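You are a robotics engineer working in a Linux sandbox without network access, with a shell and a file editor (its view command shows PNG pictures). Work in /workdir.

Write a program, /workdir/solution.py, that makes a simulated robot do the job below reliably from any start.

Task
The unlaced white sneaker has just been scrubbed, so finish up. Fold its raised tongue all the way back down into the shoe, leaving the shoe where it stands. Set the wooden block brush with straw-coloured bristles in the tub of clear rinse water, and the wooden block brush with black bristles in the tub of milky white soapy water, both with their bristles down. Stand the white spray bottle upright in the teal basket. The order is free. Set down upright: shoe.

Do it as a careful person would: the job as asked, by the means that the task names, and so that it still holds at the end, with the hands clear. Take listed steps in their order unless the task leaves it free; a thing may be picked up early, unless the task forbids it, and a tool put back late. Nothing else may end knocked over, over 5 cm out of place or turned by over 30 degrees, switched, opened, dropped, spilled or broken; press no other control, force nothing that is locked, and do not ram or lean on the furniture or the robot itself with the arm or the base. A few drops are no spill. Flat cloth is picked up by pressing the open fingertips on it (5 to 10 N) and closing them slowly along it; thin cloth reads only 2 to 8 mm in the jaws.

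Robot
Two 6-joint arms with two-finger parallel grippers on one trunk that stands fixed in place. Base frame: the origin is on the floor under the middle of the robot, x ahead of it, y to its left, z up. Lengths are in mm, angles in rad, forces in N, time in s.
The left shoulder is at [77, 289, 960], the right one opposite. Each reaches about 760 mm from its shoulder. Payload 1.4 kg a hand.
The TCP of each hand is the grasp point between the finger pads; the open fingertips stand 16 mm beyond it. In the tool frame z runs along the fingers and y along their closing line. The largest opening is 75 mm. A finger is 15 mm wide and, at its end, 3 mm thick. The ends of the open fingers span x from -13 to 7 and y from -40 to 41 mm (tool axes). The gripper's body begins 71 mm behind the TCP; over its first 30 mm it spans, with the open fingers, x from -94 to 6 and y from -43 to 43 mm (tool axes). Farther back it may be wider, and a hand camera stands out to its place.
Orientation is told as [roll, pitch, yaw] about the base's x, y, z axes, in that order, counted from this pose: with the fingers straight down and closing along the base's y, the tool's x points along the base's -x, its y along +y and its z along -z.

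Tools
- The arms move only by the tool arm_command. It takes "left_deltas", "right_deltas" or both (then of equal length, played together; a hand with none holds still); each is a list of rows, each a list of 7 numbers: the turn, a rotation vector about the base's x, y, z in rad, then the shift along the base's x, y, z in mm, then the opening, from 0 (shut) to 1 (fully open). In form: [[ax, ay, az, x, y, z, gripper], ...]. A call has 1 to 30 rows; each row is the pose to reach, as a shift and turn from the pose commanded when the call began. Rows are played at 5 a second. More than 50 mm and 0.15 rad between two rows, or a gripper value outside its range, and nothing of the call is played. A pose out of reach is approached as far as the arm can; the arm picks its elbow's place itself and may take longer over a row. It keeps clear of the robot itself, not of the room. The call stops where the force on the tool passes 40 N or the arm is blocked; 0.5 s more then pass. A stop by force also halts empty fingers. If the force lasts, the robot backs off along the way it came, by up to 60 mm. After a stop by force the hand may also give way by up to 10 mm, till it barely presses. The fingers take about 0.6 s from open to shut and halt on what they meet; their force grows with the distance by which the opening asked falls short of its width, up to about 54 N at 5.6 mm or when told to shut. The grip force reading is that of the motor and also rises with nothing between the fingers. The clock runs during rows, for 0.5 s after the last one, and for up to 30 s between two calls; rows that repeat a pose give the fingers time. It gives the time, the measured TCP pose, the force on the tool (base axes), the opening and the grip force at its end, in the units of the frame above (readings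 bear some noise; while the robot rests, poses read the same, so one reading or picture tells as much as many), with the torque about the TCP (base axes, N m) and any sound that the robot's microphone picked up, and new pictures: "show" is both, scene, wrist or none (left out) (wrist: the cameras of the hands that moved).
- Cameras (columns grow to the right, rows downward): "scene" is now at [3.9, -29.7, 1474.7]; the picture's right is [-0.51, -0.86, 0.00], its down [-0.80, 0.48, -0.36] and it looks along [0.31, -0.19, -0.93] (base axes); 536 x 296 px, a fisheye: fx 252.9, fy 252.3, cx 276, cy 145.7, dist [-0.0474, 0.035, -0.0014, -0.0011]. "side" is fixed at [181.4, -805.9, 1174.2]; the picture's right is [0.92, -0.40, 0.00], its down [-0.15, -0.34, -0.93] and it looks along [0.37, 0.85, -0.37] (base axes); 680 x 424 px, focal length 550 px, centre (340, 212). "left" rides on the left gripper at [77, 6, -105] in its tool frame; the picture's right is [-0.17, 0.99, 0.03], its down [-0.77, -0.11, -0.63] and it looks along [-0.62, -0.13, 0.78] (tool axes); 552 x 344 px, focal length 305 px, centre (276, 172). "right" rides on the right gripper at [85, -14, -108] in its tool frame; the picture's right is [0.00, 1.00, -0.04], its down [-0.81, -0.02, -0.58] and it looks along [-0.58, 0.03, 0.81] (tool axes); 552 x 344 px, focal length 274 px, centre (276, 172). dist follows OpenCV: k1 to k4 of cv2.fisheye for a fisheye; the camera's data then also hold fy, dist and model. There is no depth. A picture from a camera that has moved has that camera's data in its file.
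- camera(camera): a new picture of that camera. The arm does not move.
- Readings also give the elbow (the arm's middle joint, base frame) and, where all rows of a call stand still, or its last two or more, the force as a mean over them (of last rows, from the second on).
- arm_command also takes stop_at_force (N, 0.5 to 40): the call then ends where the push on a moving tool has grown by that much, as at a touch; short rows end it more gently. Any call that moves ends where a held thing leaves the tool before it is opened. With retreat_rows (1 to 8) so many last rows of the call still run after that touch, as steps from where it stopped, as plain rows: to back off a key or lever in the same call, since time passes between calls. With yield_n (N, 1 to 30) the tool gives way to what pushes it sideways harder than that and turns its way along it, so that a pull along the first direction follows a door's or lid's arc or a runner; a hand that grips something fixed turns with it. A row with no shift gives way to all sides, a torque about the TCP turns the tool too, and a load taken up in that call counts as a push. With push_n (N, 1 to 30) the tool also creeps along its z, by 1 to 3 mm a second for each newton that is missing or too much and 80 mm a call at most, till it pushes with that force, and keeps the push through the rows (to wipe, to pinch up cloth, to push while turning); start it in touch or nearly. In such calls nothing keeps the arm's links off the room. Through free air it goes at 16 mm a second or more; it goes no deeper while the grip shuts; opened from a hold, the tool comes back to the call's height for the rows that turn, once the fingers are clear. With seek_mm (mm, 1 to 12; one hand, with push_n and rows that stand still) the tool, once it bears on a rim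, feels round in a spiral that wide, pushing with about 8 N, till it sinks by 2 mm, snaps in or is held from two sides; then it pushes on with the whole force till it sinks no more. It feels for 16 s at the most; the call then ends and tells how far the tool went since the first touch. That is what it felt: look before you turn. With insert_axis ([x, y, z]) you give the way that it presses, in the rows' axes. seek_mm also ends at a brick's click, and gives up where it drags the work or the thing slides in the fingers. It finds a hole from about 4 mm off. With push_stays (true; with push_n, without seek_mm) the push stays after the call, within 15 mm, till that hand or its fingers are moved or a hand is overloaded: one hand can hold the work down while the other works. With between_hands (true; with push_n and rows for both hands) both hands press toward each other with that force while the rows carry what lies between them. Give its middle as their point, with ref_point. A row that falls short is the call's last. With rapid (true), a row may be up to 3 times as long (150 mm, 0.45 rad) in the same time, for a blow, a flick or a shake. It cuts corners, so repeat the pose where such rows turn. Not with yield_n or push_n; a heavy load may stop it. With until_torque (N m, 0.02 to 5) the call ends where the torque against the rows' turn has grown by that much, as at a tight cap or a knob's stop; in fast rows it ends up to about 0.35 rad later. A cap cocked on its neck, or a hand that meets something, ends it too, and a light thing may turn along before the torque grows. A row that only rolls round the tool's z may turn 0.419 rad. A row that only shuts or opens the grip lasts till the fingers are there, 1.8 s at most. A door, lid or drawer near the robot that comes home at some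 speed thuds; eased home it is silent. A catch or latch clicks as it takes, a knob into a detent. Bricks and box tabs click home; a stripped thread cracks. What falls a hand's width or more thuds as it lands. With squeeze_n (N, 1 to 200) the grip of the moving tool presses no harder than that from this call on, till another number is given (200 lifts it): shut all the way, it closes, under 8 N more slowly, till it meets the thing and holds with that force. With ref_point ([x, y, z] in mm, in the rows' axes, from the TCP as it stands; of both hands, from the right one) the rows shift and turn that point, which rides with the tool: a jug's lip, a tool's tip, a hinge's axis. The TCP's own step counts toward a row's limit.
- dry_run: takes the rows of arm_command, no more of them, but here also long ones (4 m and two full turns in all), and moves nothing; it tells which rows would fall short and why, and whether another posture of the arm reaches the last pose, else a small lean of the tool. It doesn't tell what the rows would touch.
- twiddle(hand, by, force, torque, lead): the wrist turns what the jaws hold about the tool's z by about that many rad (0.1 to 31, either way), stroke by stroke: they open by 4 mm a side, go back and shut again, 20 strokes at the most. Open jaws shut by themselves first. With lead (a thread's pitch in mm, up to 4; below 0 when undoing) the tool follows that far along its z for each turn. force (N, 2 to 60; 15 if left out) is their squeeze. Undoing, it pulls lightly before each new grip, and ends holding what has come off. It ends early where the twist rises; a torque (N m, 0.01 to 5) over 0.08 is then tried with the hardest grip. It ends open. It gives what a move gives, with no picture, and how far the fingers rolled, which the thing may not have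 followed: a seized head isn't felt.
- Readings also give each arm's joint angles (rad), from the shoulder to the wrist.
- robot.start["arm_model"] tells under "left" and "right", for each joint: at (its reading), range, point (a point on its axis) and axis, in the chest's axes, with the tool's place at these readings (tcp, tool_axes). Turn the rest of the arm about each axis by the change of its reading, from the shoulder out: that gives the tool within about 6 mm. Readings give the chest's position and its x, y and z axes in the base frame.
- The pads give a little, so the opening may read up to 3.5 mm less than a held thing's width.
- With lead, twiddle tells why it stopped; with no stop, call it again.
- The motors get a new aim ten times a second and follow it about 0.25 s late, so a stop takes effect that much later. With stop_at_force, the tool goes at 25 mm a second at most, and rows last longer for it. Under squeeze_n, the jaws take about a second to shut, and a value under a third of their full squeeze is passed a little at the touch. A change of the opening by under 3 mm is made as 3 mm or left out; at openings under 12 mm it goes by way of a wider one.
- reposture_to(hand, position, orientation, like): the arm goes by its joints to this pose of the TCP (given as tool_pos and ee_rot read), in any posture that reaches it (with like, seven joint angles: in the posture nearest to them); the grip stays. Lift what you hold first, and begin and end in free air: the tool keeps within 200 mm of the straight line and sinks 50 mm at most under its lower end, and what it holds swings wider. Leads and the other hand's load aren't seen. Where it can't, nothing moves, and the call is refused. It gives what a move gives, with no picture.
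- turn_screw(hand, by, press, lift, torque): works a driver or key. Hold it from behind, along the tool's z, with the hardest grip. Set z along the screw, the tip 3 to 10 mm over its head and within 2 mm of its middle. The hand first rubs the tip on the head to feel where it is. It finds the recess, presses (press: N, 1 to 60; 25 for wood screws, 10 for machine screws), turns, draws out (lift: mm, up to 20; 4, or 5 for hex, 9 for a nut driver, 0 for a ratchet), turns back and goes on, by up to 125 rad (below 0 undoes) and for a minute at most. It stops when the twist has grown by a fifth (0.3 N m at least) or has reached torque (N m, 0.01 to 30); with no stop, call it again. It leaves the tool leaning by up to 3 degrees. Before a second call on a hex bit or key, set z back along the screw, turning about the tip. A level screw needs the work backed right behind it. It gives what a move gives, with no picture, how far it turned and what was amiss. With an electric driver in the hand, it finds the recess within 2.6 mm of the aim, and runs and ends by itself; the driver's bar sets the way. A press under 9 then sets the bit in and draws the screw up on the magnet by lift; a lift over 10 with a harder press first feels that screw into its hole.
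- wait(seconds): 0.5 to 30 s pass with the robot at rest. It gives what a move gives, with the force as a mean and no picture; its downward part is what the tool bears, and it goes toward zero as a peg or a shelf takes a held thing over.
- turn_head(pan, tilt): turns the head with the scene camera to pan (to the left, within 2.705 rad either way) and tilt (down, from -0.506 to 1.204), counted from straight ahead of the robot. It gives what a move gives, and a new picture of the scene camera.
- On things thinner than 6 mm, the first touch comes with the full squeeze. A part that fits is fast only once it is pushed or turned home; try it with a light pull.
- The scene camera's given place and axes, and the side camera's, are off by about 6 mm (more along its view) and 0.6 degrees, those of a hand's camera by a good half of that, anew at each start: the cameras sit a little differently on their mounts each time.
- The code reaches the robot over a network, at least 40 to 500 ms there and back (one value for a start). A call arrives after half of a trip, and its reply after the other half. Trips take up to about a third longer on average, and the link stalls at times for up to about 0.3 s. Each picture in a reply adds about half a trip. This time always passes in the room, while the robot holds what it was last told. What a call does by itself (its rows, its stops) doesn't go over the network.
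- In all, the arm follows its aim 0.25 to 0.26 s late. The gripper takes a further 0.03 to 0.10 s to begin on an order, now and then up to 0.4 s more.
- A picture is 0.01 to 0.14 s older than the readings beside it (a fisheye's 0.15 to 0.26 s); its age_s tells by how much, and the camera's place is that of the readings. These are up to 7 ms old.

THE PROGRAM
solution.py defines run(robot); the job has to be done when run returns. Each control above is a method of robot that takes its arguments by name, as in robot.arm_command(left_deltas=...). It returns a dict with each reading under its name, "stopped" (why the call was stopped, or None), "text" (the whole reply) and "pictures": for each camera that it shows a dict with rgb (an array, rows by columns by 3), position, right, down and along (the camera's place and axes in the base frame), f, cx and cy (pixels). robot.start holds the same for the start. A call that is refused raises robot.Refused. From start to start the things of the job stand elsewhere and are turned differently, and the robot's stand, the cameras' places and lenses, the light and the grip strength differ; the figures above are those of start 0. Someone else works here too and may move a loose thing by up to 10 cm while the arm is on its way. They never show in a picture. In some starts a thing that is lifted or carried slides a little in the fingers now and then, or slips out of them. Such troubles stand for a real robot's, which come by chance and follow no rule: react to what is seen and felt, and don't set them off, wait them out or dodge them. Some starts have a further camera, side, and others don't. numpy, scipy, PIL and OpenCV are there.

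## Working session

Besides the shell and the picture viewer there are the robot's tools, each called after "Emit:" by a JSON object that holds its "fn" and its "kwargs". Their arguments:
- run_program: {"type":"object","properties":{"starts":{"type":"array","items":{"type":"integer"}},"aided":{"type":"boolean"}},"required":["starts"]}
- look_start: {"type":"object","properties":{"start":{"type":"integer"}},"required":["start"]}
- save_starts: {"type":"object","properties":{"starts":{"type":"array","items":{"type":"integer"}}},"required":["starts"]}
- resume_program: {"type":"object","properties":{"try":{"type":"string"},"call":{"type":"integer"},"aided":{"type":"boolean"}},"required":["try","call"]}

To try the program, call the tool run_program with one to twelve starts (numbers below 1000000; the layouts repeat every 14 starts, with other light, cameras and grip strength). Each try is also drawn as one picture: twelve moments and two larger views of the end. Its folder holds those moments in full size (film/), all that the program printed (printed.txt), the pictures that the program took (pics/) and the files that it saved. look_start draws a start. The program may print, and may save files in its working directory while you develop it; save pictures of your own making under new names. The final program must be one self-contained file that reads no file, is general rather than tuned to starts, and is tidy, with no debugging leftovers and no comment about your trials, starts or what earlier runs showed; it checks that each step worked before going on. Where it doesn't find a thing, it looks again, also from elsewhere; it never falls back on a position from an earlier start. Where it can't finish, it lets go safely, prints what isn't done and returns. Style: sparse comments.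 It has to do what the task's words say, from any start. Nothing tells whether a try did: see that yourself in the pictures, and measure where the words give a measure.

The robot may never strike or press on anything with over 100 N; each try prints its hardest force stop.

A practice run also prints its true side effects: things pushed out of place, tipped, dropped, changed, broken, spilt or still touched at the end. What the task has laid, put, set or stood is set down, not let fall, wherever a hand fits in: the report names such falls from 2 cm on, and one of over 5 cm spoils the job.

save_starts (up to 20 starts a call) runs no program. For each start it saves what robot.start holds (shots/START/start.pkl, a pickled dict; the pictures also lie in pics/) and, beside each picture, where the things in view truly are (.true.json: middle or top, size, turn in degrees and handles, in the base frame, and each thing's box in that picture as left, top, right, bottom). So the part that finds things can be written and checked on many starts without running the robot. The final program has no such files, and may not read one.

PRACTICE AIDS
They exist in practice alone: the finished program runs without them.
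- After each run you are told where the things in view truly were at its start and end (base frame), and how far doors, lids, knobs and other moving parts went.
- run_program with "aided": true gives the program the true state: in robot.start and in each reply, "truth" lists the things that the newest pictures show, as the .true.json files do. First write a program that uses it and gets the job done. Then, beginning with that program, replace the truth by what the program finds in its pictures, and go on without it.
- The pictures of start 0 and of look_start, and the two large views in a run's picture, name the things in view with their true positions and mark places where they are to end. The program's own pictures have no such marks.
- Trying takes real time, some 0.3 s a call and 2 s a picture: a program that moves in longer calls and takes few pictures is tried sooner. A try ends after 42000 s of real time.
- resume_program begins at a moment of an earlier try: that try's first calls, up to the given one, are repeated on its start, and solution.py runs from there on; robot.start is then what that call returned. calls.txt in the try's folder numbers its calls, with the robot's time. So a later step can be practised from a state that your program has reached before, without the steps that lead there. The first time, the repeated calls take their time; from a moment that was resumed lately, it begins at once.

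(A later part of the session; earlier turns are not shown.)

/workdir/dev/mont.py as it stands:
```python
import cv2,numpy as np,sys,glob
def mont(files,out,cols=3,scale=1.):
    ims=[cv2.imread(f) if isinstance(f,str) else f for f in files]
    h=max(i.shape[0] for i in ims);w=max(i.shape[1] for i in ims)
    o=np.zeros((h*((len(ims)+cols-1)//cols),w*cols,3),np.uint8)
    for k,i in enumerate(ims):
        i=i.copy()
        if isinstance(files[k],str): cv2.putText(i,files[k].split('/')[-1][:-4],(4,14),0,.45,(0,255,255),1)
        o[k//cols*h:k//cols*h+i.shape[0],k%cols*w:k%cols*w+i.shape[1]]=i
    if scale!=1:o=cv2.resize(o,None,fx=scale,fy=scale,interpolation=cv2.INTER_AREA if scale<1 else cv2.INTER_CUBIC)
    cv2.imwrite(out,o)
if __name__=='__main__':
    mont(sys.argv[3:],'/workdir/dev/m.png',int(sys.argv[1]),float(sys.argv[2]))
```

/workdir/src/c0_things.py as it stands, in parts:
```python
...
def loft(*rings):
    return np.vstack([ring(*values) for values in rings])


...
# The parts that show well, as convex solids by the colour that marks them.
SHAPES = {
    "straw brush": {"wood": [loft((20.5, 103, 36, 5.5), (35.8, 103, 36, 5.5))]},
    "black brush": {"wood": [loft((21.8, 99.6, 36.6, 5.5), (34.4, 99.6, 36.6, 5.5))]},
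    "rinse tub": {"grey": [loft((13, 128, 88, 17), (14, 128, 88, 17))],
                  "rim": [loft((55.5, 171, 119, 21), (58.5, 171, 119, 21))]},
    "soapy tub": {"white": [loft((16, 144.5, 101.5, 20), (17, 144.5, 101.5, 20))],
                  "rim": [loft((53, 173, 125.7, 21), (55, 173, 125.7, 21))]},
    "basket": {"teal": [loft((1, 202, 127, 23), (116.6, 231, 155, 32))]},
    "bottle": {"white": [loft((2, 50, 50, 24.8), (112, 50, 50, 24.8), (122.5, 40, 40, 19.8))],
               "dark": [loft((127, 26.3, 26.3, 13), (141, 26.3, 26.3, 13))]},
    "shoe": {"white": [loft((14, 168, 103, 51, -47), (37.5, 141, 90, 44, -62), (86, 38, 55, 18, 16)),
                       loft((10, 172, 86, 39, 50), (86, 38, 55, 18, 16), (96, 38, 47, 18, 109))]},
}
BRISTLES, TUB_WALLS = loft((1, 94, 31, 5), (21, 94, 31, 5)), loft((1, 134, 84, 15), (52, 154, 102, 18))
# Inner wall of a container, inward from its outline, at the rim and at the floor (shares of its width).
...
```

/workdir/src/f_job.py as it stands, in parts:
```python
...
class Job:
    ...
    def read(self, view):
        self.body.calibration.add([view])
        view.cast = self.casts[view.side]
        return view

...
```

```bash
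cd /workdir && cat src/e_plan.py
```

```text
# ---------------------------------------------------------------- planning

@dataclass(eq=False)
class Grip:
    """A way to hold a thing: the tool's pose in the thing's own frame."""
    side: str
    thing: Thing
    point: np.ndarray
    axes: np.ndarray
    opening: float = OPENING

    @classmethod
    def at(cls, side, thing, pose, opening=OPENING):
        return cls(side, thing, thing.local(pose[0]), thing.axes.T @ pose[1], opening)

    @property
    def width(self):
        return self.thing.size[abs(self.axes[:, 1]).argmax()]

    def pose(self, thing):
        return thing.place(self.point), thing.axes @ self.axes

    def carried(self, pose):
        axes = pose[1] @ self.axes.T
        return replace(self.thing, foot=pose[0] - axes @ self.point, axes=axes)

    def balls(self):
        return self.carried((np.zeros(3), np.eye(3))).balls()

    def approach(self, thing):
        """Poses on the way in: well over the thing, with the fingertips nearly at it, and the grasp."""
        pose = self.pose(thing)
        back = UP - pose[1][:, 2]
        tall = thing.kind == "bottle" and not thing.fallen
        return [shifted(pose, back / norm(back) * far) for far in ((115, 50, 0) if tall else (75, 36, 0))]


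class Planner:
    """Chooses poses and ways for the hands among the known things."""

    def __init__(self, body, scene):
        self.body, self.scene = body, scene
        self.tried = []

    def reach(self, side, poses):
        return min(self.body.solve(side, *pose)[1] for pose in poses)

    def bearing(self, side, point):
        x, y, _ = point - self.body.chains[side].base
        return np.arctan2(y, x)

    def staleness(self, pose):
        """A cost for poses like those that were tried before."""
        return sum(8 * np.exp(-apart(pose, other) / 25) for other in self.tried)

    def within_reach(self, side, pose):
        """The pose, leaning outward and drawn in as far as the arm needs."""
        bearing = self.bearing(side, pose[0])
        for step in range(14):
            eased = (pose[0] - 3 * step * heading(bearing),
                     rot(heading(bearing - np.pi / 2) * 2.5 * step * DEG) @ pose[1])
            if self.reach(side, [eased]) > 7:
                break
        return eased

    def station(self, side, radius, inward, tilt=0.0, twist=0.0):
        """A pose high over the table; angles in degrees, toward the robot's middle."""
        base, sign = self.body.chains[side].base, -SIDES[side] * DEG
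        return (base + radius * heading(sign * inward) + 65 * UP,
                aim(sign * inward, tilt * DEG) @ rot([0, 0, -sign * twist]))

    def route(self, side, goal, balls):
        """The lowest way to the goal that keeps well clear of all things."""
        start, best = self.body.pose(side), (-np.inf,)
        for level in min(start[0][2], goal[0][2]) + np.arange(0, 300, 25):
            over = [self.within_reach(side, shifted(p, (level - p[0][2]) * UP)) if level > p[0][2] else p
                    for p in (start, goal)]
            path = [start] + line(start, over[0]) + self.body.swing(side, *over, 24) + line(over[1], goal)
            gaps = np.minimum(*self.scene.gaps(path, balls))
            points = np.array([point for point, _ in path])
            needed = np.minimum.reduce([gaps[0] + 0.2 * np.maximum(norm(points - points[0], axis=1) - 50, 0),
                                        gaps[-1] + 0.2 * np.maximum(norm(points - points[-1], axis=1) - 30, 0),
                                        np.full(len(path), 28)])
            spare = (gaps - needed).min()
            if spare > best[0] + 1:
                best = spare, path[1:], gaps.min() - min(gaps[0], gaps[-1], 6)
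            if spare > -3:
                break
        if best[0] < -3: dbg('  route', side, best[0], best[2], level - self.scene.table)
        if best[2] < -4:
            raise Trouble("no free way for the hand")
        return best[1]

    def viewpoint(self, side, target, distance, bearing, slant):
        """A pose for a picture of the target, as nearly as may be along that bearing and slant."""
        outward, wish, ranked = self.bearing(side, target), aim(bearing, slant)[:, 2], []
        for yaw, tilt, roll in product(range(-100, 101, 20), range(-10, 41, 10), (-30, -15, 0, 15, 30)):
            axes = aim(outward + yaw * DEG, tilt * DEG, roll * DEG)
            sight = axes @ [-0.41, 0, 0.91]
            for extra in (0, 40, 90):
                cost = norm(sight - wish) + abs(wrap(outward + yaw * DEG - bearing)) * 0.1 + extra / 300
                ranked.append((cost, (target - (distance + extra) * sight - axes @ [84, 0, -107], axes)))
        balls = hand_balls(OPENING)
        for _, pose in sorted(ranked, key=lambda entry: entry[0]):
            if norm(pose[0][:2]) > 300 and self.reach(side, [pose]) > 8:
                gap, height = self.scene.gaps([pose], balls)
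                if gap > 30 and height > 125:
                    return pose
        raise Trouble("no place to look from")

    def grips(self, side, thing):
        """Ways to take a thing, each with a cost and with a key that it shares with its mirror images."""
        length, width, height = thing.size
        if thing.kind == "bottle":
            tilts = (-75, -60, -45, 20, 35, 50, 62, 75) if thing.fallen else range(15, 51, 5)
            for yaw, tilt in product(np.arange(0, 360, 15) * DEG, np.radians(tilts)):
                axes = aim(yaw, tilt)
                under_button = height - (62 - 8 * abs(np.sin(tilt))) / np.cos(tilt)
                grip = Grip(side, thing, np.clip(under_button, 0.56 * height, 0.63 * height) * UP + 4 * axes[:, 0], axes)
                twist = self.body.solve(side, *grip.pose(thing))[0][5]
                yield grip, 2 * abs(twist) + 8 * abs(abs(tilt) - 35 * DEG) + 30 * abs(grip.pose(thing)[1][2, 1]), tilt
        elif thing.fallen:
            for yaw, tilt in product(thing.yaw + np.array([0, np.pi]), np.radians([5, 15, 30])):
                pose = 2 * thing.middle - np.r_[thing.middle[:2], thing.lowest - 1], aim(yaw, tilt)
                yield Grip.at(side, thing, pose, min(width + 30, OPENING)), 8 * abs(tilt - 15 * DEG), (yaw, tilt)
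        else:
            for yaw, tilt, back, spare in product((0, np.pi), np.arange(15, 51, 5) * DEG, (0, 0.1, 0.2), (34, 22, 14)):
                point = 0.8 * height * UP - back * length * heading(yaw)
                yield (Grip(side, thing, point, aim(yaw, tilt), min(width + spare, OPENING)),
                       20 * back + 8 * abs(tilt - 25 * DEG) + (34 - spare) ** 2 / 50, (tilt, back))

    def places_in(self, box, grip):
        """Tool poses that set the held thing down in a container, each with its merit."""
        thing, side = grip.thing, grip.side
        own, outward = np.arctan2(-grip.axes[1, 0], -grip.axes[0, 0]), self.bearing(side, box.foot)
        if thing.kind == "bottle":
            ways = product(product((-0.2, -0.1, 0, 0.1, 0.2), (-0.12, 0, 0.12)), range(-30, 31, 15), [0])
            along, hand, enough = outward, hand_balls(grip.width + 16), 20
        else:
            ways = product(product((-0.07, -0.035, 0, 0.035, 0.07), [0]), range(-14, 15, 7), (0, 5, 10))
            along, hand, enough = outward + wrap(box.yaw - outward, np.pi), hand_balls(grip.width + 8), 12
        found = []
        for shares, turn, lean in ways:
            point, axes = grip.pose(thing.rested(box.place(np.r_[box.size[:2] * shares, FLOOR]), along + turn * DEG - own))
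            pose = point, axes @ rot([0, -lean * DEG, 0])
            reach = self.reach(side, [pose, shifted(pose, 0.6 * box.size[2] * UP)])
            if reach > 4:
                found.append((min(reach, 14) / 3 - lean / 2 - abs(turn) / 30 - 5 * norm(shares), pose))
        if not found:
            return []
        poses = [shifted(pose, z * UP) for _, pose in found for z in (0, 25)]
        gaps = self.scene.gaps(poses, hand, thing.name)[0]
        gaps = np.minimum(gaps, self.scene.gaps(poses, hand[hand[:, 2] < -50], thing.name)[1] - 5).reshape(-1, 2).min(1)
        walls = self.scene.gaps(poses[::2], grip.balls(), thing.name)[0]
        return [(merit + min(gap, enough) + min(wall, enough) - self.staleness(pose), pose)
                for (merit, pose), gap, wall in zip(found, gaps, walls) if min(gap, wall) > -2]

    def places_on_table(self, grip):
        """The same for free spots on the table; a fallen brush is put on an edge, to settle a quarter turn on."""
        thing, side, hand = grip.thing, grip.side, hand_balls(grip.width + 10)
        rolls = [0]
        if thing.kind == "brush" and thing.fallen:
            rolls = np.radians([-112, 112] if thing.axes[2, 2] < -0.7 else [22 * np.sign(thing.axes[2, 1])])
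        rolls = [roll for roll in rolls
                 if self.scene.gaps([grip.pose(thing.rested(self.scene.table * UP, 0, roll))], hand)[1] > 0]
        spots, found = table_grid((450, 0), (120, 390), 30, self.scene.table).reshape(-1, 3), []
        for spot in sorted(spots, key=lambda spot: norm(spot - thing.middle)):
            if self.scene.gaps([(spot, np.eye(3))], np.array([[0, 0, 30, 0]]), thing.name)[0] < 80:
                continue
            for yaw, roll in product(np.arange(0, 360, 15) * DEG, rolls):
                pose = grip.pose(thing.rested(spot, yaw, roll))
                way = [pose, shifted(pose, 50 * UP), shifted(pose, -40 * pose[1][:, 2])]
                if self.body.chains[side].inverse(*pose)[1] > 6 and self.reach(side, way) > 6:
                    gap, height = np.min(self.scene.gaps(way, hand, thing.name), 1)
                    if gap > 12:
                        merit = min(gap, 25) + min(height, 15) + min(self.reach(side, way), 30) / 3
                        found.append((merit - norm(spot - thing.middle) / 30 - self.staleness(pose), pose))
            if len(found) > 20:
                break
        return found

    def best_place(self, grip, box):
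        places = self.places_in(box, grip) if box else self.places_on_table(grip)
        return max(places, key=lambda place: place[0], default=(-np.inf, None))

    def best_grip(self, thing, box):
        """The merit and grip for bringing a thing into a container, or without one to a free spot."""
        merits, best = {}, (-np.inf, None)
        for side in SIDES:
            for grip, cost, key in self.grips(side, thing):
                way = grip.approach(thing)
                reach = self.reach(side, way[::2])
                if reach < 4 or abs(way[-1][1][2, 1]) > 0.6:
                    continue
                gap, height = np.min(self.scene.gaps(line(*way[::2]), hand_balls(grip.opening), thing.name), 1)
                if gap > 1 and height > 3:
                    if (side, key) not in merits:
                        merits[side, key] = self.best_place(grip, box)[0]
                    merit = merits[side, key] + min(gap, 18) + min(reach, 14) / 3 - cost - self.staleness(way[-1])
                    if merit > best[0]:
                        best = merit, grip
                        info = side, np.round(key, 2), grip.opening - grip.width, gap, reach, merits[side, key]  #dbg
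        dbg('grip', thing.name, box and box.name, best[0], *(info if best[1] else ()))
        return best

    def fold_way(self, shoe):
        """The hand, and its poses as the shut fingertips lead the tongue down along its arc."""
        inset = 0.25 * TONGUE_LENGTH * shoe.size[0]
        tips = [shoe.tongue_point(angle) - inset * UP if angle + TONGUE_SLOPE > np.pi / 2
                else shoe.tongue_point(angle, 0.75) for angle in np.linspace(TONGUE_OPEN, 0, 13)]
        tips = [tips[0] + 50 * UP - 40 * shoe.axes[:, 0], tips[0] - 25 * shoe.axes[:, 0]] + tips
        options = []
        for side, turn, tilt in product(SIDES, np.arange(-60, 61, 15) * DEG, np.arange(30, 66, 5) * DEG):
            axes = aim(shoe.yaw + turn, tilt)
            way = [(tip - axes @ [-10, 0, 15], axes) for tip in tips]
            reach, gap = self.reach(side, way), self.scene.gaps(way, hand_balls(12), "shoe")[0].min()
            if reach > 4 and gap > 5:
                cost = 15 * abs(turn) + 15 * abs(tilt - 45 * DEG) + 40 * max(40 * DEG - tilt, 0) + self.staleness(way[-1])
                options.append((min(reach, 15) + min(gap, 25) - cost, side, way))
        if not options:
            raise Trouble("no hand can get at the tongue")
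        return max(options, key=lambda option: option[0])[1:]
```

```bash
cd /workdir && cat src/f_job.py dev/harness.py dev/build.sh
```

```text
# ---------------------------------------------------------------- the job

HOMES = {"bottle": "basket", "straw brush": "rinse tub", "black brush": "soapy tub"}
GROUPS = (["basket"], ["shoe"], ["rinse tub", "soapy tub"], ["bottle"], ["straw brush", "black brush"])
ROLLS = {"brush": np.radians([0, 90, 180]), "bottle": np.radians([0, 30, 60, 90])}
STATIONS = ((210, -20, 3, 20), (230, 25, 3, -25), (290, 50, 4, -35), (340, 15, 8, -15),
            (420, 28, 14, -32), (410, -8, 14, 28), (370, 5, 12, 85), (330, -15, 8, 60))
WORK_AREA = (510, 0), (320, 560)


class Job:

    def __init__(self, robot):
        self.body = Body(robot)
        self.scene = Scene(self.body.calibration)
        self.plan = Planner(self.body, self.scene)
        self.casts, self.grip, self.active = {}, None, None
        self.mishaps = Trouble, robot.Refused

    def move(self, side, poses, speed):
        if not self.body.follow(side, poses, speed):
            raise Trouble(self.body.reply["stopped"])

    def travel(self, side, goal, speed=170):
        if self.active not in (side, None):
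            self.park()
        self.active = side
        balls = np.vstack([hand_balls(self.body.opening[side])] + ([self.grip.balls()] if self.grip else []))
        for _ in range(3):
            self.move(side, self.plan.route(side, goal, balls), speed)
            if apart(self.body.pose(side), goal) < 20:
                return
        raise Trouble("the hand does not get to its place")

    def park(self):
        if self.active:
            self.travel(self.active, self.plan.station(self.active, 260, -55, 3))
            self.active = None

    def picture_from(self, side, pose):
        self.travel(side, pose)
        if self.body.opening[side] < OPENING:
            self.body.jaws(side, OPENING)
        return self.body.hand_view(side)

    def read(self, view):
        self.body.calibration.add([view])
        view.cast = self.casts[view.side]
        return view

    def look_at(self, target, distance, turn=0.0, slant=25 * DEG):
        side = "left" if target[1] > 0 else "right"
        pose = self.plan.viewpoint(side, target, distance, self.plan.bearing(side, target) + turn, slant)
        return self.read(self.picture_from(side, pose))

    def tour(self, aside=0):
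        return [self.picture_from(side, self.plan.station(side, radius, inward + aside, tilt, twist - aside))
                for side in SIDES for radius, inward, tilt, twist in STATIONS]

    def survey(self):
        """Calibrates the arms over the table and finds the things."""
        for side in SIDES:
            self.active, pose = side, self.body.pose(side)
            rise = max(self.plan.station(side, 0, 0)[0][2] - pose[0][2], 0)
            self.move(side, [self.plan.within_reach(side, p) for p in line(pose, shifted(pose, rise * UP), 8)], 90)
            self.park()
        views = self.tour()
        self.body.calibration.begin(views)
        self.casts = {side: colour_cast([view for view in views if view.side == side]) for side in SIDES}
        for view in views:
            view.cast = self.casts[view.side]
        for aside in (0, -18, 9):
            if aside and len(self.scene.things) < len(SIZES):
                views += [self.read(view) for view in self.tour(aside)]
            for names in GROUPS:
                if not all(name in self.scene.things for name in names):
                    self.scene.find(names, views, *WORK_AREA)
        self.tell('survey')  #dbg

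    def locate(self, name):
        """Looks at a thing anew; if it is not where it was, seeks it nearby and then all over the table."""
        if name not in self.scene.things:
            raise Trouble("the %s was not found" % name)
        thing = self.scene.things[name]
        distance, rolls = 230 + thing.size.max() / 3, ROLLS.get(thing.kind, [0.0])
        views = [self.look_at(thing.middle, distance)]
        if name in self.scene.lost or not self.scene.confirm(name, views[0], 8 if self.scene.views[name] else 14):
            self.scene.lost.add(name)
            views += [self.look_at(thing.middle, distance + 60, turn, 35 * DEG) for turn in (-1.2, 0, 1.2)]
            if not self.scene.find([name], views, thing.middle, 200, rolls):
                views += [self.read(view) for view in self.tour()]
                if not self.scene.find([name], views, *WORK_AREA, rolls):
                    raise Trouble("the %s was not found again" % name)
        self.tell(name)  #dbg
        return self.scene.things[name]

    def expect(self, side, name, refine=False):
        """Checks from where the hand is that a thing has not been moved."""
        view = self.read(self.body.hand_view(side))
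        if not (self.scene.confirm(name, view, 10, 0.35) if refine else self.scene.shows(name, view, 12, 0.25)):
            self.scene.lost.add(name)
            raise Trouble("the %s is not where it was" % name)

    def holding(self):
        stop = self.body.reply["stopped"] or ""
        return "left the tool" not in stop and abs(self.body.width(self.grip.side) - self.grip.width) < 8

    def pick(self, grip):
        side, name = grip.side, grip.thing.name
        self.body.opening[side] = grip.opening
        hover = grip.approach(grip.thing)[0]
        self.travel(side, hover)
        self.expect(side, name, refine=True)
        thing = self.scene.things[name]
        try:
            for pose in grip.approach(thing)[1:]:
                self.move(side, [shifted(pose, -3 * UP)], 60)
                self.body.settle(side, *pose)
                self.expect(side, name)
                if apart(self.body.pose(side), pose) > 9:
                    raise Trouble("the hand does not get to the %s" % name)
            self.tell(name)  #dbg
            self.body.jaws(side, 0, squeeze_n=25)
            self.grip = Grip.at(side, thing, self.body.pose(side))
            across = grip.axes[:, 1]
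            self.grip.point += across * ((grip.point - self.grip.point) @ across)
            self.grip.axes = rot(np.cross(self.grip.axes[:, 1], across)) @ self.grip.axes
            del self.scene.things[name]
            if not self.holding():
                raise Trouble("the fingers did not close on the %s" % name)
        except self.mishaps:
            self.plan.tried.append(grip.pose(thing))
            if not self.grip:
                self.body.follow(side, [hover], 70)
            raise

    def check_load(self, box):
        """Looks whether the held thing has slid in the fingers, and whether its container is still below."""
        grip, view = self.grip, self.body.hand_view(self.grip.side)
        clear = view.clear.copy()
        view.clear[view.silhouette(grip.carried(self.body.pose(grip.side)).solids(), 25)] = 0
        self.read(view)
        if box and self.scene.sights(box, [view]) and not self.scene.shows(box.name, view, 14, 0.15):
            self.scene.lost.add(box.name)
            raise Trouble("the %s is not where it was" % box.name)
        point, axes = self.body.pose(grip.side)
        thing, modes = grip.carried((point, axes)), np.zeros((4, 9))
        modes[:3, :3] = axes.T * [[5], [1], [5]]
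        modes[3, :6] = 4 * DEG * np.r_[np.cross(axes[:, 1], thing.middle - point), axes[:, 1]]
        seen = fit(thing, [(view, clear)], modes, 12)
        dbg('  load', seen.score, seen.middle - thing.middle, rotvec(seen.axes @ thing.axes.T) @ axes[:, 1] / DEG)
        if seen.score > 0.4 and apart((seen.middle, seen.axes), (thing.middle, thing.axes)) > 7:
            self.grip = replace(Grip.at(grip.side, seen, (point, axes)), thing=grip.thing)

    def press_down(self, side, lowest):
        """Lowers the hand in small steps until it no longer follows; gives the height it has got to."""
        def lag():
            return read_pose(self.body.reply, side)[0][2] - self.body.commanded[side][0][2]

        limit = np.clip(lag(), 0, 7) + 7
        while lag() < limit and self.body.pose(side)[0][2] - lag() > lowest:
            if not self.body.command(side, [shifted(self.body.commanded[side], -4 * UP)] * 2):
                break
            lowest += 0.5
        return self.body.pose(side)[0][2]

    def set_down(self, box):
        """Carries the held thing into a container, or without one to a free spot on the table."""
        side, depth = self.grip.side, box.size[2] if box else 20

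        def place():
            pose = self.plan.best_place(self.grip, box)[1]
            if pose is None:
                raise Trouble("no place to set the %s down" % self.grip.thing.name)
            return pose

        over = self.plan.within_reach(side, shifted(place(), (depth + 26) * UP))
        self.travel(side, over, 110)
        if not self.holding():
            raise Trouble("the %s slipped out" % self.grip.thing.name)
        self.check_load(box)
        pose = place()
        try:
            for height in (0.6 * depth + 10, 12):
                self.move(side, [shifted(pose, height * UP)], 70)
                self.body.settle(side, *pose)
            rest = self.press_down(side, pose[0][2] - 28) - pose[0][2]
            dbg('  rest', rest)
            if rest > 14 or not self.holding():
                raise Trouble("the %s did not come down as it should" % self.grip.thing.name)
        except self.mishaps:
            self.plan.tried.append(pose)
            raise
        self.let_go()
        out = shifted(pose, 0.6 * depth * UP if box else -40 * pose[1][:, 2])
        self.move(side, [out, over if box else shifted(out, 40 * UP)], 70)

    def let_go(self):
        grip, self.grip = self.grip, None
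        thing = grip.carried(self.body.pose(grip.side))
        roll = np.round(np.arctan2(thing.axes[2, 1], thing.axes[2, 2]) / (np.pi / 2)) * np.pi / 2
        self.scene.enter(self.scene.grounded(thing.rested(thing.middle, thing.yaw, roll)))
        self.body.jaws(grip.side, grip.width + (20 if thing.kind == "bottle" else 12))

    def recover(self):
        """After a mishap: sets down what is still held, and opens the hand."""
        for _ in range(3):
            if self.grip and self.holding():
                with suppress(*self.mishaps):
                    self.set_down(None)
        if self.grip:
            side, name = self.grip.side, self.grip.thing.name
            if self.holding():
                self.press_down(side, self.scene.table)
            self.let_go()
            self.scene.lost.add(name)
            self.body.follow(side, [self.plan.within_reach(side, shifted(self.body.pose(side), 60 * UP))], 70)

    def deliver(self, name):
        """Tells whether the thing stands in its container; if not, makes the next move toward that."""
        home, things = HOMES[name], self.scene.things
        if not (name in things and home in things and things[home].holds(things[name])):
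            self.locate(home)
        thing, box = self.locate(name), things[home]
        if box.holds(thing) and not thing.fallen:
            return True
        for target in [box] * (thing.kind == "bottle" or not thing.fallen) + [None]:
            grip = self.plan.best_grip(thing, target)[1]
            if grip:
                self.pick(grip)
                self.set_down(target)
                return False
        raise Trouble("no hand can take the %s" % name)

    def tongue_angle(self, shoe):
        """Up to which angle there is something white on the tongue's arc, as seen from both sides."""
        angles, whites = np.arange(0, 121, 5) * DEG, []
        arc = np.array([[shoe.tongue_point(angle, share) for share in np.linspace(0.6, 0.8, 5)] for angle in angles])
        for side in sorted(SIDES, key=lambda side: side != self.active):
            bearing = shoe.yaw - SIDES[side] * np.sign(np.cos(shoe.yaw)) * np.pi / 2
            pose = self.plan.viewpoint(side, shoe.tongue_point(50 * DEG, 0.5), 290, bearing, 45 * DEG)
            view = self.read(self.picture_from(side, pose))
            whites.append(np.maximum(view.sample(view.colours().looks["grey"], arc), 1 - view.sample(view.clear, arc)))
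        dbg('  tongue', *[(w.mean(1) * 9).astype(int) for w in whites])
        return angles[np.min(whites, 0).mean(1) > 0.5].max(initial=0)

    def fold(self):
        """Tells whether the tongue is down; if not, folds it."""
        shoe = self.locate("shoe")
        if shoe.tongue == (0,):
            return True
        self.tongue_angle(shoe)  #dbg
        side, way = self.plan.fold_way(shoe)
        self.plan.tried.append(way[-1])
        self.body.opening[side] = 12
        self.travel(side, way[0])
        self.move(side, way[1:2], 70)
        self.scene.shows("shoe", self.read(self.body.hand_view(side)), 14, 0.2)  #dbg
        self.move(side, way[2:], 60)
        rest = self.press_down(side, way[-1][0][2] - 30) - way[-1][0][2]
        dbg('  rest', rest)
        self.move(side, [self.plan.within_reach(side, shifted(way[-1], 60 * UP))], 70)
        self.scene.things["shoe"] = replace(shoe, tongue=(0,))
        self.tongue_angle(shoe)
        return False

    def achieve(self, step, tries):
        """Repeats a step until it finds its work done; gives None, or else what stands in the way."""
        reason = "it did not work out"
        for _ in range(tries):
            try:
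                if step():
                    return None
            except self.mishaps as mishap:
                dbg('MISHAP', mishap)
                reason = str(mishap)
                with suppress(*self.mishaps):
                    self.recover()
        return reason

    def tell(self, what):  #dbg
        tell(self, what)  #dbg


def run(robot):
    job = Job(robot)
    job.survey()
    steps = {"the bottle in the basket": partial(job.deliver, "bottle"), "the tongue folded down": job.fold}
    for name in ("straw brush", "black brush"):
        steps["the %s in the %s" % (name, HOMES[name])] = partial(job.deliver, name)
    for tries in (7, 3):
        reasons = {goal: job.achieve(step, tries) for goal, step in steps.items()}
    with suppress(*job.mishaps):
        job.park()
    for goal, reason in reasons.items():
        if reason:
            print("Not done: %s (%s)." % (goal, reason))

# ---- development harness
import pickle, time, traceback, zlib
np.set_printoptions(precision=1,suppress=True,linewidth=220)
_LOG=[]
def dbg(*a):
    open('dbg.txt','a').write(' '.join(('%.2f'%x if isinstance(x,(float,np.floating)) else str(x)) for x in a)+'\n')
class Recorder:
    def __init__(s,robot):
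        s._r=robot;s.start=robot.start;s.Refused=robot.Refused;_LOG.append(('start',{},robot.start));s.truth={}
        s._t(robot.start)
    def _t(s,r):
        for t in r.get('truth') or []: s.truth[t['name']]=t
    def __getattr__(s,name):
        f=getattr(s._r,name)
        def call(**kw):
            r=f(**kw);_LOG.append((name,kw,r));s._t(r)
            if name=='arm_command':
                for h in('left','right'):
                    if h+'_deltas' in kw:
                        extra=[l[:200] for l in r['text'].split('\n') if not l.startswith(('left_','right_','chest','head','clock')) and 'joints allow' not in l]
                        dbg('   #%d'%(len(_LOG)-1),h[0],len(kw[h+'_deltas']),'d',np.array(kw[h+'_deltas'][-1][3:6]),'at',np.array(r[h+'_tool_pos']),'F',np.array(r[h+'_ft_force']),'w',r[h+'_gripper_width'],r[h+'_grip_force'],*extra)
            else: dbg('   #%d'%(len(_LOG)-1),name,*kw.values())
            return r
        return call
NAMES=(('shoe', 'shoe', 'unlaced white sneaker'), ('straw brush', 'brush', 'pale shoe brush'), ('black brush', 'brush', 'black bristle brush'),
  ('rinse tub', 'tub', 'rinse water box'), ('soapy tub', 'tub', 'soapy water box'), ('bottle', 'bottle', 'shoe cleaner bottle'), ('basket', 'basket', 'teal basket'))
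def true_thing(T,name):
    kind,key=[(k,q) for n,k,q in NAMES if n==name][0];t=T[key];size=np.array(t['size']);yaw=t['yaw']*DEG
    if 'tub' in name: size=size[[1,0,2]];yaw+=np.pi/2
    if name=='shoe': yaw+=np.pi
    if name=='bottle': size[2]*=1.204
    return Thing(name,np.r_[t['centre'][:2],t['foot_top_z'][0]],rot([0,0,yaw]),size)
def diff(a,t):
    per={'shoe':2*np.pi,'bottle':1e-6}.get(a.kind,np.pi)
    return np.r_[a.foot[:2]-t.foot[:2],a.top[2]-t.top[2],wrap(a.yaw-t.yaw,per)/DEG,a.size-t.size]
def tell(job,what):
    T=job.body.robot.truth
    for n,t in job.scene.things.items():
        if what in('survey',n):
            try: e=diff(t,true_thing(T,n))
            except KeyError: e=''
            dbg('AT',n,t.score,t.middle,t.yaw/DEG,'roll %.0f'%(np.arctan2(t.axes[2,1],t.axes[2,2])/DEG),'table %.1f'%job.scene.table,e)
    c=job.body.calibration
    pickle.dump((c.state,[v.error for v in c.views],{n:vars(t) for n,t in job.scene.things.items()}),open('state_%s.pkl'%('survey' if what=='survey' else 'end'),'wb'))
_run=run
def run(robot):
    t=time.process_time()
    try: _run(Recorder(robot))
    except Exception:
        dbg(traceback.format_exc()); raise
    finally:
        dbg('cpu',time.process_time()-t)
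        pickle.dump(_LOG,open('log.pkl','wb'))
cd /workdir; cat $(ls src/*.py) dev/harness.py > solution.py; python3 -m py_compile solution.py
```

```bash
cd /workdir && cat dev/lib.py dev/f1.py dev/g2.py && cat dev/f9.py && ls runs | tail -30
```

```text
import glob,pickle,time,sys,os
for _f in sorted(glob.glob('/workdir/src/*.py')): exec(compile(open(_f).read(),_f,'exec'))
np.set_printoptions(precision=1,suppress=True,linewidth=220)
def dbg(*a): pass
sys.path.insert(0,'/workdir/dev')
from mont import mont
NAMES=(('shoe', 'shoe', 'unlaced white sneaker'), ('straw brush', 'brush', 'pale shoe brush'), ('black brush', 'brush', 'black bristle brush'),
  ('rinse tub', 'tub', 'rinse water box'), ('soapy tub', 'tub', 'soapy water box'), ('bottle', 'bottle', 'shoe cleaner bottle'), ('basket', 'basket', 'teal basket'))
class Fake:
    def __init__(s,start): s.start=start
    def camera(s,**k): return s.r
    turn_head=camera
def load(d):
    """-> body, list of views with .call .truth .reply"""
    L=pickle.load(open(d+'/log.pkl','rb'))
    f=Fake(L[0][2]);b=Body(f);T={}
    for n,kw,r in L[::-1]:
        for t in r.get('truth') or []: T[t['name']]=t
    V=[]
    for i,(n,kw,r) in enumerate(L):
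        T=dict(T)
        for t in r.get('truth') or []: T[t['name']]=t
        f.r=r
        if n=='camera' and kw['camera'] in SIDES: v=b.hand_view(kw['camera']);v.w=b.width(v.side);v.rgb=r['pictures'][v.side]['rgb'];v.grip=b.reply[v.side+'_grip_force']
        else:
            if n!='camera': b.reply=r
            continue
        v.call,v.truth=i,T;V.append(v)
    return b,V,L
def table_of(T): return T['unlaced white sneaker']['foot_top_z'][0]
def cached(d,which=1):
    b,V,L=load(d);st,E=pickle.load(open(d+'/cal.pkl','rb'))[which]
    b.calibration.state=st;V=V[:len(E)]
    for v,e in zip(V,E): v.correct(e)
    return b,V
def coloured(d,which=1,n=10):
    b,V=cached(d,which)
    cast={h:colour_cast([v for v in V[:n] if v.side==h]) for h in SIDES}
    for v in V: v.cast=cast[v.side]
    return b,V
def draw(v,parts,S=1,im=None,col=(0,255,0)):
    if im is None: im=cv2.resize(v.rgb[...,::-1],None,fx=S,fy=S,interpolation=cv2.INTER_CUBIC)
    for solids in parts.values():
        if ((np.vstack(solids)-v.origin)@v.axes[:,2]).min()<10: continue
        B,N=v.outline(solids,2)
        for x,y in (v.project(B@np.vstack(solids))+.5)*S-.5:
            if abs(x)+abs(y)<9999: cv2.circle(im,(int(round(x)),int(round(y))),0,col,-1)
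    return im
def true_thing(T,name):
    kind,key=[(k,q) for n,k,q in NAMES if n==name][0];t=T[key];size=np.array(t['size']);yaw=t['yaw']*DEG
    if 'tub' in name: size=size[[1,0,2]];yaw+=np.pi/2
    if name=='shoe': yaw+=np.pi
    if name=='bottle': size[2]*=1.204
    return Thing(name,np.r_[t['centre'][:2],t['foot_top_z'][0]],rot([0,0,yaw]),size)
def diff(a,t):
    per={'shoe':2*np.pi,'bottle':1e-6}.get(a.kind,np.pi)
    return np.r_[a.foot[:2]-t.foot[:2],a.top[2]-t.top[2],wrap(a.yaw-t.yaw,per)/DEG,a.size-t.size]
def replay(d,which='end'):
    """-> body, scene, coloured views of a run of the full program"""
    b,V,L=load(d);st,E,T=pickle.load(open(d+'/state_%s.pkl'%which,'rb'));c=b.calibration;c.state=st
    if which=='survey': V=V[:len(E)]
    for i,v in enumerate(V): v.correct(E[i] if i<len(E) else c.camera_modes(v)@st[c.SLOTS[v.side]])
    S=Scene(c);S.things={n:Thing(**t) for n,t in T.items()};S.views={n:[] for n in T}
    S.cast={h:colour_cast([v for v in V[:16] if v.side==h]) for h in SIDES}
    return b,S,V
def tint(S,views):
    for v in views: v.cast=S.cast[v.side]
    return views
exec(open('/workdir/dev/lib.py').read())
cv2.setNumThreads(1)
def job(d):
    global dbg
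    log=[];dbg=lambda *a:log.append(a)
    b,V=coloured(d,0);S=Scene(b.calibration);out=d[-3:];t0=time.time();E={}
    for names in(['basket'],['shoe'],['rinse tub','soapy tub'],['bottle'],['straw brush','black brush']):
        S.find(names,V,(510,0),(320,560))
        if 'shoe' in S.things: S.things['shoe'].tongue=(90*DEG,115*DEG)
        for n in names:
            t=true_thing(V[-1].truth,n)
            if n not in S.things: out+=' | %s MISSING %s %s'%(n,t.foot,[l[3:] for l in log if l[1]==n]);continue
            e=diff(S.things[n],t)
            fl=[float(x[:4]) for l in log if l[1]==n for x in l[3:] if norm(np.array(eval(x[5:]))-t.foot[:2])>.6*t.size[0]]
            E[n]=np.r_[e,S.things[n].score*10]
    m=np.median([e[:3] for e in E.values()],0)
    for e in E.values(): e[:3]-=m
    return out+' %.0fs'%(time.time()-t0),E
from multiprocessing import Pool
R=Pool(2).map(job,sys.argv[1:],1);print(*[r[0] for r in R])
for n,_,_ in NAMES:
    e=np.array([r[1][n] for r in R if n in r[1]]);print('%-12s'%n,'mean',e.mean(0),'maxdev',abs(e-e.mean(0)).max(0))
exec(open('/workdir/dev/lib.py').read())
import re
d=sys.argv[1];b,S,V=replay(d);ims=[]
T=open(d+'/dbg.txt').read()
for n in('straw brush','black brush'):
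    call=int(re.findall(r'#(\d+) camera \w+\n  shows %s 0\.3'%n,T)[0]);i=[v.call for v in V].index(call)
    v=tint(S,[V[i]])[0]
    t=true_thing(v.truth,n);t.foot+=[-1,2,0];t=S.grounded(replace(t,size=S.things[n].size));s=S.sights(t,[v])
    for reach in(18,10,6):
        f=fit(t,s,freedom(8,2,4),reach);print(n,reach,f.score,colour_share(f,s),f.foot-t.foot)
    B,N=v.outline(f.parts()['wood']);P=v.project(B@f.parts()['wood'][0]);m,dr=v.edges('wood',P,N,3);print(m[::2],dr[::2])
    x,y=v.project(t.middle)
    ims.append(cv2.getRectSubPix(draw(v,f.parts(),3),(400,400),(3*x,3*y)))
    c=cv2.getRectSubPix(v.cues['wood'],(133,133),(x,y));ims.append(cv2.resize(cv2.cvtColor(np.clip((c-c.min())*110,0,255).astype(np.uint8),8),(400,400)))
mont(ims,'dev/m.png',4)
exec(open('/workdir/dev/lib.py').read())
cv2.setNumThreads(1)
A={};ims=[]
for d in sorted(glob.glob('runs/00[567]*')):
    b,V=coloured(d,1);S=Scene(b.calibration);c=b.calibration
    for n,_,_ in NAMES:
        t=true_thing(V[9].truth,n);t.foot[2]=S.table
        S.things[n]=fit(t,S.sights(t,V[:10]),freedom(8,1.5,6,0,.01),10)
    off={n:S.things[n].foot-true_thing(V[9].truth,n).foot for n,_,_ in NAMES}
    for v in V[10:]:
        for n,_,k in NAMES:
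            t=true_thing(v.truth,n);S.things[n]=replace(S.things[n],foot=t.foot+off[n],axes=t.axes)
        S.things['shoe'].tongue=(v.truth['sneaker tongue']['now']*DEG,)
        p,a=c.true_pose(v.side,*v.tool)
        for n,tg in(('bottle','basket'),('straw brush','rinse tub'),('black brush','soapy tub')):
            t=S.things[n];dist=norm(t.middle-p);key=[k for m,_,k in NAMES if m==n][0]
            if v.truth[key]['tilt']>30 or dist>140: continue
            if v.grip<5:
                s=fit(t,S.sights(t,[v]),freedom(6,.5,3),9)
                w=max(fit(replace(t,foot=t.foot+r*heading(q)),S.sights(t,[v]),freedom(6,.5,3),9).score for r in(25,) for q in t.yaw+np.arange(4)*np.pi/2)
                A.setdefault((t.kind,'grasp' if dist<40 else 'hover'),[]).append((s.score,norm(s.foot-t.foot),w))
            elif dist<50:
                y=a[:,1];modes=np.array([np.r_[5*a[:,0],np.zeros(6)],np.r_[5*a[:,2],np.zeros(6)],np.r_[1*y,np.zeros(6)],np.r_[np.cross(y,t.middle-p),y,0,0,0]*4*DEG])
                s=fit(t,[(v,v.clear)],modes,10)
                A.setdefault((t.kind,'held'),[]).append((s.score,norm((s.middle-t.middle)[:2]),s.lowest-t.lowest,s.tilt/DEG-v.truth[key]['tilt']))
                x=S.things[tg]
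                if x.covers(t.middle):
                    u=copy(v);u.clear=v.clear&~v.silhouette(t.solids(),4)
                    z=fit(x,S.sights(x,[u]),freedom(6,.5,3),9);A.setdefault((x.kind,'over'),[]).append((z.score,norm(z.foot-x.foot)))
                    if d[-1] in '1257' and len(d)==15: ims.append(draw(v,z.parts(),1,draw(v,s.parts())))
np.set_printoptions(precision=2)
for k,a in A.items(): print(k,len(a),*np.percentile(a,[0,10,50,90,100],axis=0).T)
mont(ims,'dev/m.png',3)
003_start0
003_start9
004_start0
004_start1
004_start5
004_start9
005_start1
006_start0
006_start2
006_start3
006_start4
006_start5
006_start6
007_start10
007_start11
007_start12
007_start13
007_start7
007_start8
007_start9
008_start0
008_start11
008_start12
008_start6
009_start1
```

```bash
cd /workdir && export OMP_NUM_THREADS=1 OPENBLAS_NUM_THREADS=1 && python3 - <<'E'
import re
p='src/c0_things.py';s=open(p).read()
a=s.index('SHAPES = {');b=s.index('BRISTLES, TUB_WALLS')
s=s[:a]+'''SHAPES = {
    "straw brush": {"wood": [loft((21.7, 101, 33.5, 4), (35, 101, 33.5, 4))]},
    "black brush": {"wood": [loft((22.7, 98, 35.5, 4), (33, 98, 35.5, 4))]},
    "rinse tub": {"grey": [loft((10, 132.5, 91, 18.5), (11, 132.5, 91, 18.5))],
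                  "rim": [loft((55.5, 175, 121.5, 22), (56.5, 175, 121.5, 22))]},
    "soapy tub": {"white": [loft((14, 146, 101.5, 20), (15, 146, 101.5, 20))],
                  "rim": [loft((51.7, 175, 127, 21.5), (52.7, 175, 127, 21.5))]},
    "basket": {"teal": [loft((1, 203, 126.5, 22), (118.5, 232.5, 156.5, 31.5))]},
    "bottle": {"white": [loft((2, 50, 50, 24.8), (113, 50, 50, 24.8), (123, 39, 39, 19.3))],
               "dark": [loft((127, 26.3, 26.3, 13), (141.4, 26.3, 26.3, 13))]},
    "shoe": {"white": [loft((14, 173, 97, 48, -45), (32.5, 145, 93, 46, -63.5), (91.5, 39, 54, 18, 35.5)),
                       loft((10, 174, 86, 39, 49), (91.5, 39, 54, 18, 35.5), (96.7, 37.5, 43.5, 18, 108))]},
}
'''+s[b:]
open(p,'w').write(s)
E
sed -i "s/v.cues\['wood'\]/v.colours().cues['wood']\/100/" dev/g2.py
time python3 dev/f1.py runs/00[567]*; python3 dev/g2.py runs/009_start1
```

```text
rt1 11s rt0 11s rt2 12s rt3 13s rt4 11s rt5 11s rt6 11s t10 12s t11 13s t12 12s t13 12s rt7 12s rt8 12s rt9 13s
shoe         mean [ 0.7 -0.3 -0.2 -0.3 -0.7 -0.4 -0.2  6.1] maxdev [1.1 0.9 1.  0.6 1.7 1.1 0.8 1. ]
straw brush  mean [-0.2  0.1  0.   0.   0.1  0.6  0.   9.8] maxdev [1.9 2.4 1.4 0.6 0.9 0.6 0.7 0.7]
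black brush  mean [-0.2  0.3  0.1 -0.1 -0.3 -0.2  0.   9.8] maxdev [0.6 1.6 0.7 0.6 1.3 1.  0.9 1.1]
rinse tub    mean [-0.9 -0.1  0.3 -0.  -0.9 -0.3 -0.2  7.4] maxdev [4.  1.4 1.2 1.4 7.1 2.  1.3 1.6]
soapy tub    mean [-1.5 -0.5  0.4  0.3  0.4  0.2  0.1  7.8] maxdev [5.6 2.5 1.  1.5 7.2 2.4 1.8 1.6]
bottle       mean [ 0.9  0.2 -0.7  0.  -0.3 -0.3 -0.8  5.8] maxdev [2.8 1.8 1.6 0.  0.9 1.  1.8 0.7]
basket       mean [ 0.4 -0.4 -0.2 -0.3 -0.9 -0.7 -0.5  6.7] maxdev [ 5.2  2.2  1.7  0.9 11.   3.9  3.6  1.5]
straw brush 18 0.6151716829107895 0.5935554373600854 [-0.7  1.7 -1. ]
straw brush 10 0.6169459799597699 0.5935554373600854 [-0.6  1.7 -1. ]
straw brush 6 0.6178700109626771 0.5935554373600854 [-0.7  1.7 -1. ]
[-1.2 -1.1 -1.  -1.2 -0.2 -0.2 -0.4 -0.4 -0.4 -0.3 -0.6 -0.6 -0.5 -0.6 -1.5 -0.4 -0.3 -0.3 -0.5 -1.  -0.5 -0.6 -0.4 -0.4 -0.4 -0.4 -0.4 -0.3 -0.3 -0.6] [0.5 0.4 0.5 0.5 0.4 0.3 0.4 0.4 0.4 0.4 0.4 0.4 0.5 0.5 0.4 0.5 0.5 0.5 0.5 0.4 0.3 0.3 0.3 0.3 0.3 0.3 0.3 0.3 0.3 0.4]
black brush 18 0.44398236895821463 0.9608973523914972 [-0.1  2.7 -1. ]
black brush 10 0.5110227126515569 0.9649324772949152 [-0.8  2.6 -1. ]
black brush 6 0.5381239229890806 0.9683020663404154 [-0.9  2.4 -1. ]
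[-2.  -0.9 -0.5  0.2 -0.4 -1.7 -1.8 -1.8 -1.5 -2.  -2.2 -2.1 -2.3 -2.6 -2.7 -1.5 -0.5 -0.4  0.7 -0.1  0.3 -0.9 -1.  -1.  -1.  -1.2 -1.3 -1.3 -1.5 -1.4 -1.6] [0.4 0.4 0.4 0.4 0.3 0.4 0.5 0.6 0.6 0.6 0.5 0.5 0.5 0.6 0.6 0.3 0.4 0.5 0.5 0.6 0.5 0.6 0.6 0.5 0.5 0.5 0.4 0.4 0.4 0.4 0.3]
real	1m24.848s
user	2m44.950s
sys	0m0.978s
```

View /workdir/dev/m.png

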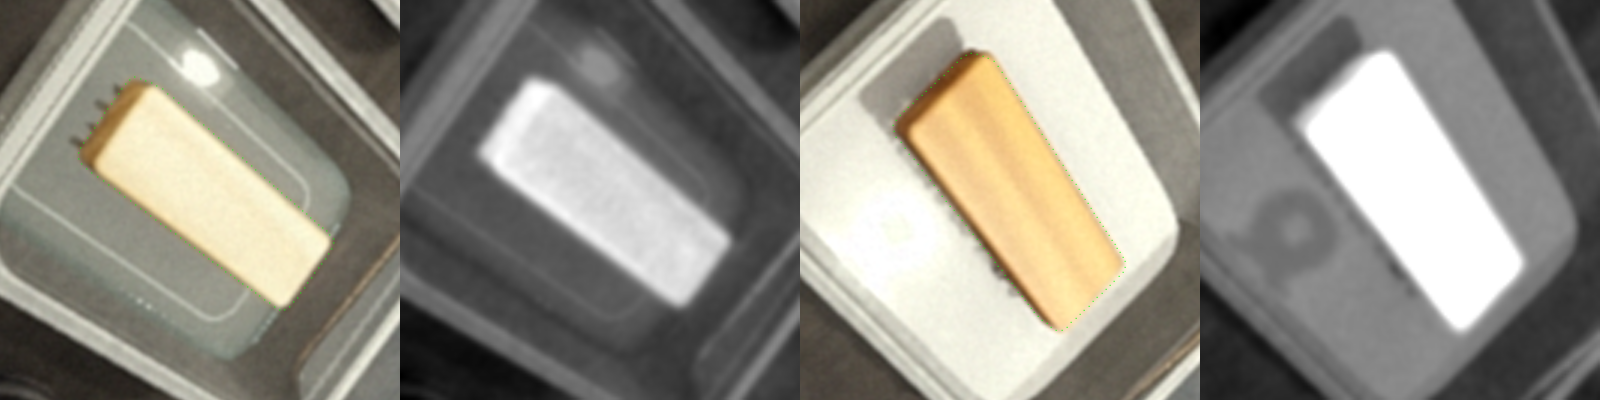

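```bash
cd /workdir && grep -n "^AT" runs/009_start1/dbg.txt | head -40
```

```text
45:AT basket 0.77 [646.1 249.2 741.9] -0.26 roll 0 table 684.9 [-4.9  2.2 -2.3 -0.3  0.8 -1.9 -2.5]
46:AT shoe 0.60 [599.4  54.2 733.7] 15.57 roll 0 table 684.9 [-2.6  2.2 -2.1  0.6 -1.6 -0.9 -0.7]
47:AT rinse tub 0.79 [ 664.6 -238.9  711.1] 1.15 roll 0 table 684.9 [-1.4  3.1 -2.2  1.1  1.6  2.2  0.4]
48:AT soapy tub 0.86 [ 648.1 -100.9  711.7] 2.26 roll 0 table 684.9 [-2.9  3.1 -1.6  0.3  0.9  0.4  0.5]
49:AT bottle 0.62 [426.5  95.6 764.1] 0.24 roll 0 table 684.9 [-2.5  0.6 -0.3  0.   0.3 -0.1 -0.1]
50:AT straw brush 0.92 [ 462.6 -233.5  700.4] 155.21 roll 0 table 684.9 [-0.4  1.5 -0.7  0.2  1.1  0.8  0.7]
51:AT black brush 0.97 [445.7 -77.2 701.2] 12.19 roll 0 table 684.9 [-2.3  0.8 -0.5  0.2  0.5  0.5  0.7]
56:AT basket 0.77 [646.4 249.1 741.9] -0.21 roll 0 table 684.7 [-4.6  2.1 -2.1 -0.2  1.5 -1.6 -2. ]
60:AT bottle 0.63 [426.8  95.6 763.9] 0.57 roll 0 table 685.0 [-2.2  0.6 -0.2 -0.   0.4  0.   0.3]
72:AT bottle 0.62 [426.8  95.6 763.8] 0.20 roll 0 table 685.1 [-2.2  0.6 -0.3  0.   0.5  0.1  0.2]
96:AT bottle 0.48 [649.6 246.8 766.9] 24.13 roll 0 table 684.6 [-4.4  3.8 -1.3  0.   0.5  0.1  0.2]
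100:AT shoe 0.61 [599.8  54.5 733.7] 15.37 roll 0 table 684.5 [-2.2  2.5 -2.1  0.4 -1.7 -1.1 -0.8]
132:AT shoe 0.62 [599.1  54.2 734. ] 15.31 roll 0 table 684.5 [-2.9  2.2 -2.   0.3 -1.9 -1.3 -0.9]
137:AT rinse tub 0.73 [ 664.5 -239.3  711.1] 0.77 roll 0 table 684.3 [-1.5  2.7 -2.2  0.8  1.4  2.1  0.3]
141:AT straw brush 0.83 [ 462.4 -233.6  700.2] 155.23 roll 0 table 684.5 [-0.6  1.4 -1.   0.2  1.   0.8  0.7]
153:AT straw brush 0.82 [ 462.8 -233.4  700. ] 155.05 roll 0 table 684.7 [-0.2  1.6 -1.2  0.   0.4  0.6  0.5]
185:AT straw brush 0.41 [ 667.3 -237.4  702.6] 1.64 roll 0 table 684.0 [ 1.3  2.6 -2.6  0.6  0.4  0.6  0.5]
189:AT soapy tub 0.76 [ 648.4 -100.7  711.2] 2.11 roll 0 table 684.2 [-2.6  3.3 -2.1  0.1  1.1  0.4  0.5]
193:AT black brush 0.89 [445.5 -76.4 700.5] 11.95 roll 0 table 684.2 [-2.5  1.6 -1.1 -0.1  0.7  0.6  0.8]
203:AT soapy tub 0.79 [ 648.2 -100.7  711.2] 2.05 roll 0 table 684.2 [-2.8  3.3 -2.1  0.1  1.   0.2  0.4]
215:AT black brush 0.94 [ 492.2 -109.3  700.3] 10.85 roll 0 table 684.4 [-0.8  1.7 -1.3  0.9  0.7  0.6  0.8]
228:AT black brush 0.85 [ 492.3 -109.2  700.4] 10.74 roll 0 table 684.4 [-0.7  1.8 -1.3  0.7  0.2  0.5  0.6]
457:AT black brush 0.40 [655.1 -93.4 704.1] -0.01 roll 180 table 684.1 [  9.6   9.7 -34.2  -0.    0.2   0.5   0.6]
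464:AT bottle 0.50 [648.6 246.6 766.3] 23.83 roll 0 table 684.1 [-5.4  3.6 -1.9  0.   0.5  0.1  0.2]
468:AT shoe 0.61 [598.2  54.6 733.9] 15.38 roll 0 table 684.1 [-3.8  2.6 -2.1  0.4 -2.3 -1.6 -1. ]
519:AT straw brush 0.44 [ 666.4 -235.7  700.8] 0.65 roll 0 table 684.0 [ 0.4  4.3 -4.4 -0.3  0.4  0.6  0.5]
523:AT black brush 0.55 [653.4 -93.8 705.5] -0.09 roll 180 table 684.1 [  7.7   9.2 -32.6  -0.1  -0.8   0.    0.3]
529:AT black brush 0.62 [652.8 -93.9 705.9] -0.28 roll 179 table 684.1 [  6.9   9.3 -32.1  -0.3  -1.4  -0.3   0. ]
535:AT black brush 0.67 [652.  -93.9 706.7] -0.44 roll 179 table 684.2 [  6.    9.4 -31.2  -0.4  -1.9  -0.5  -0.2]
```

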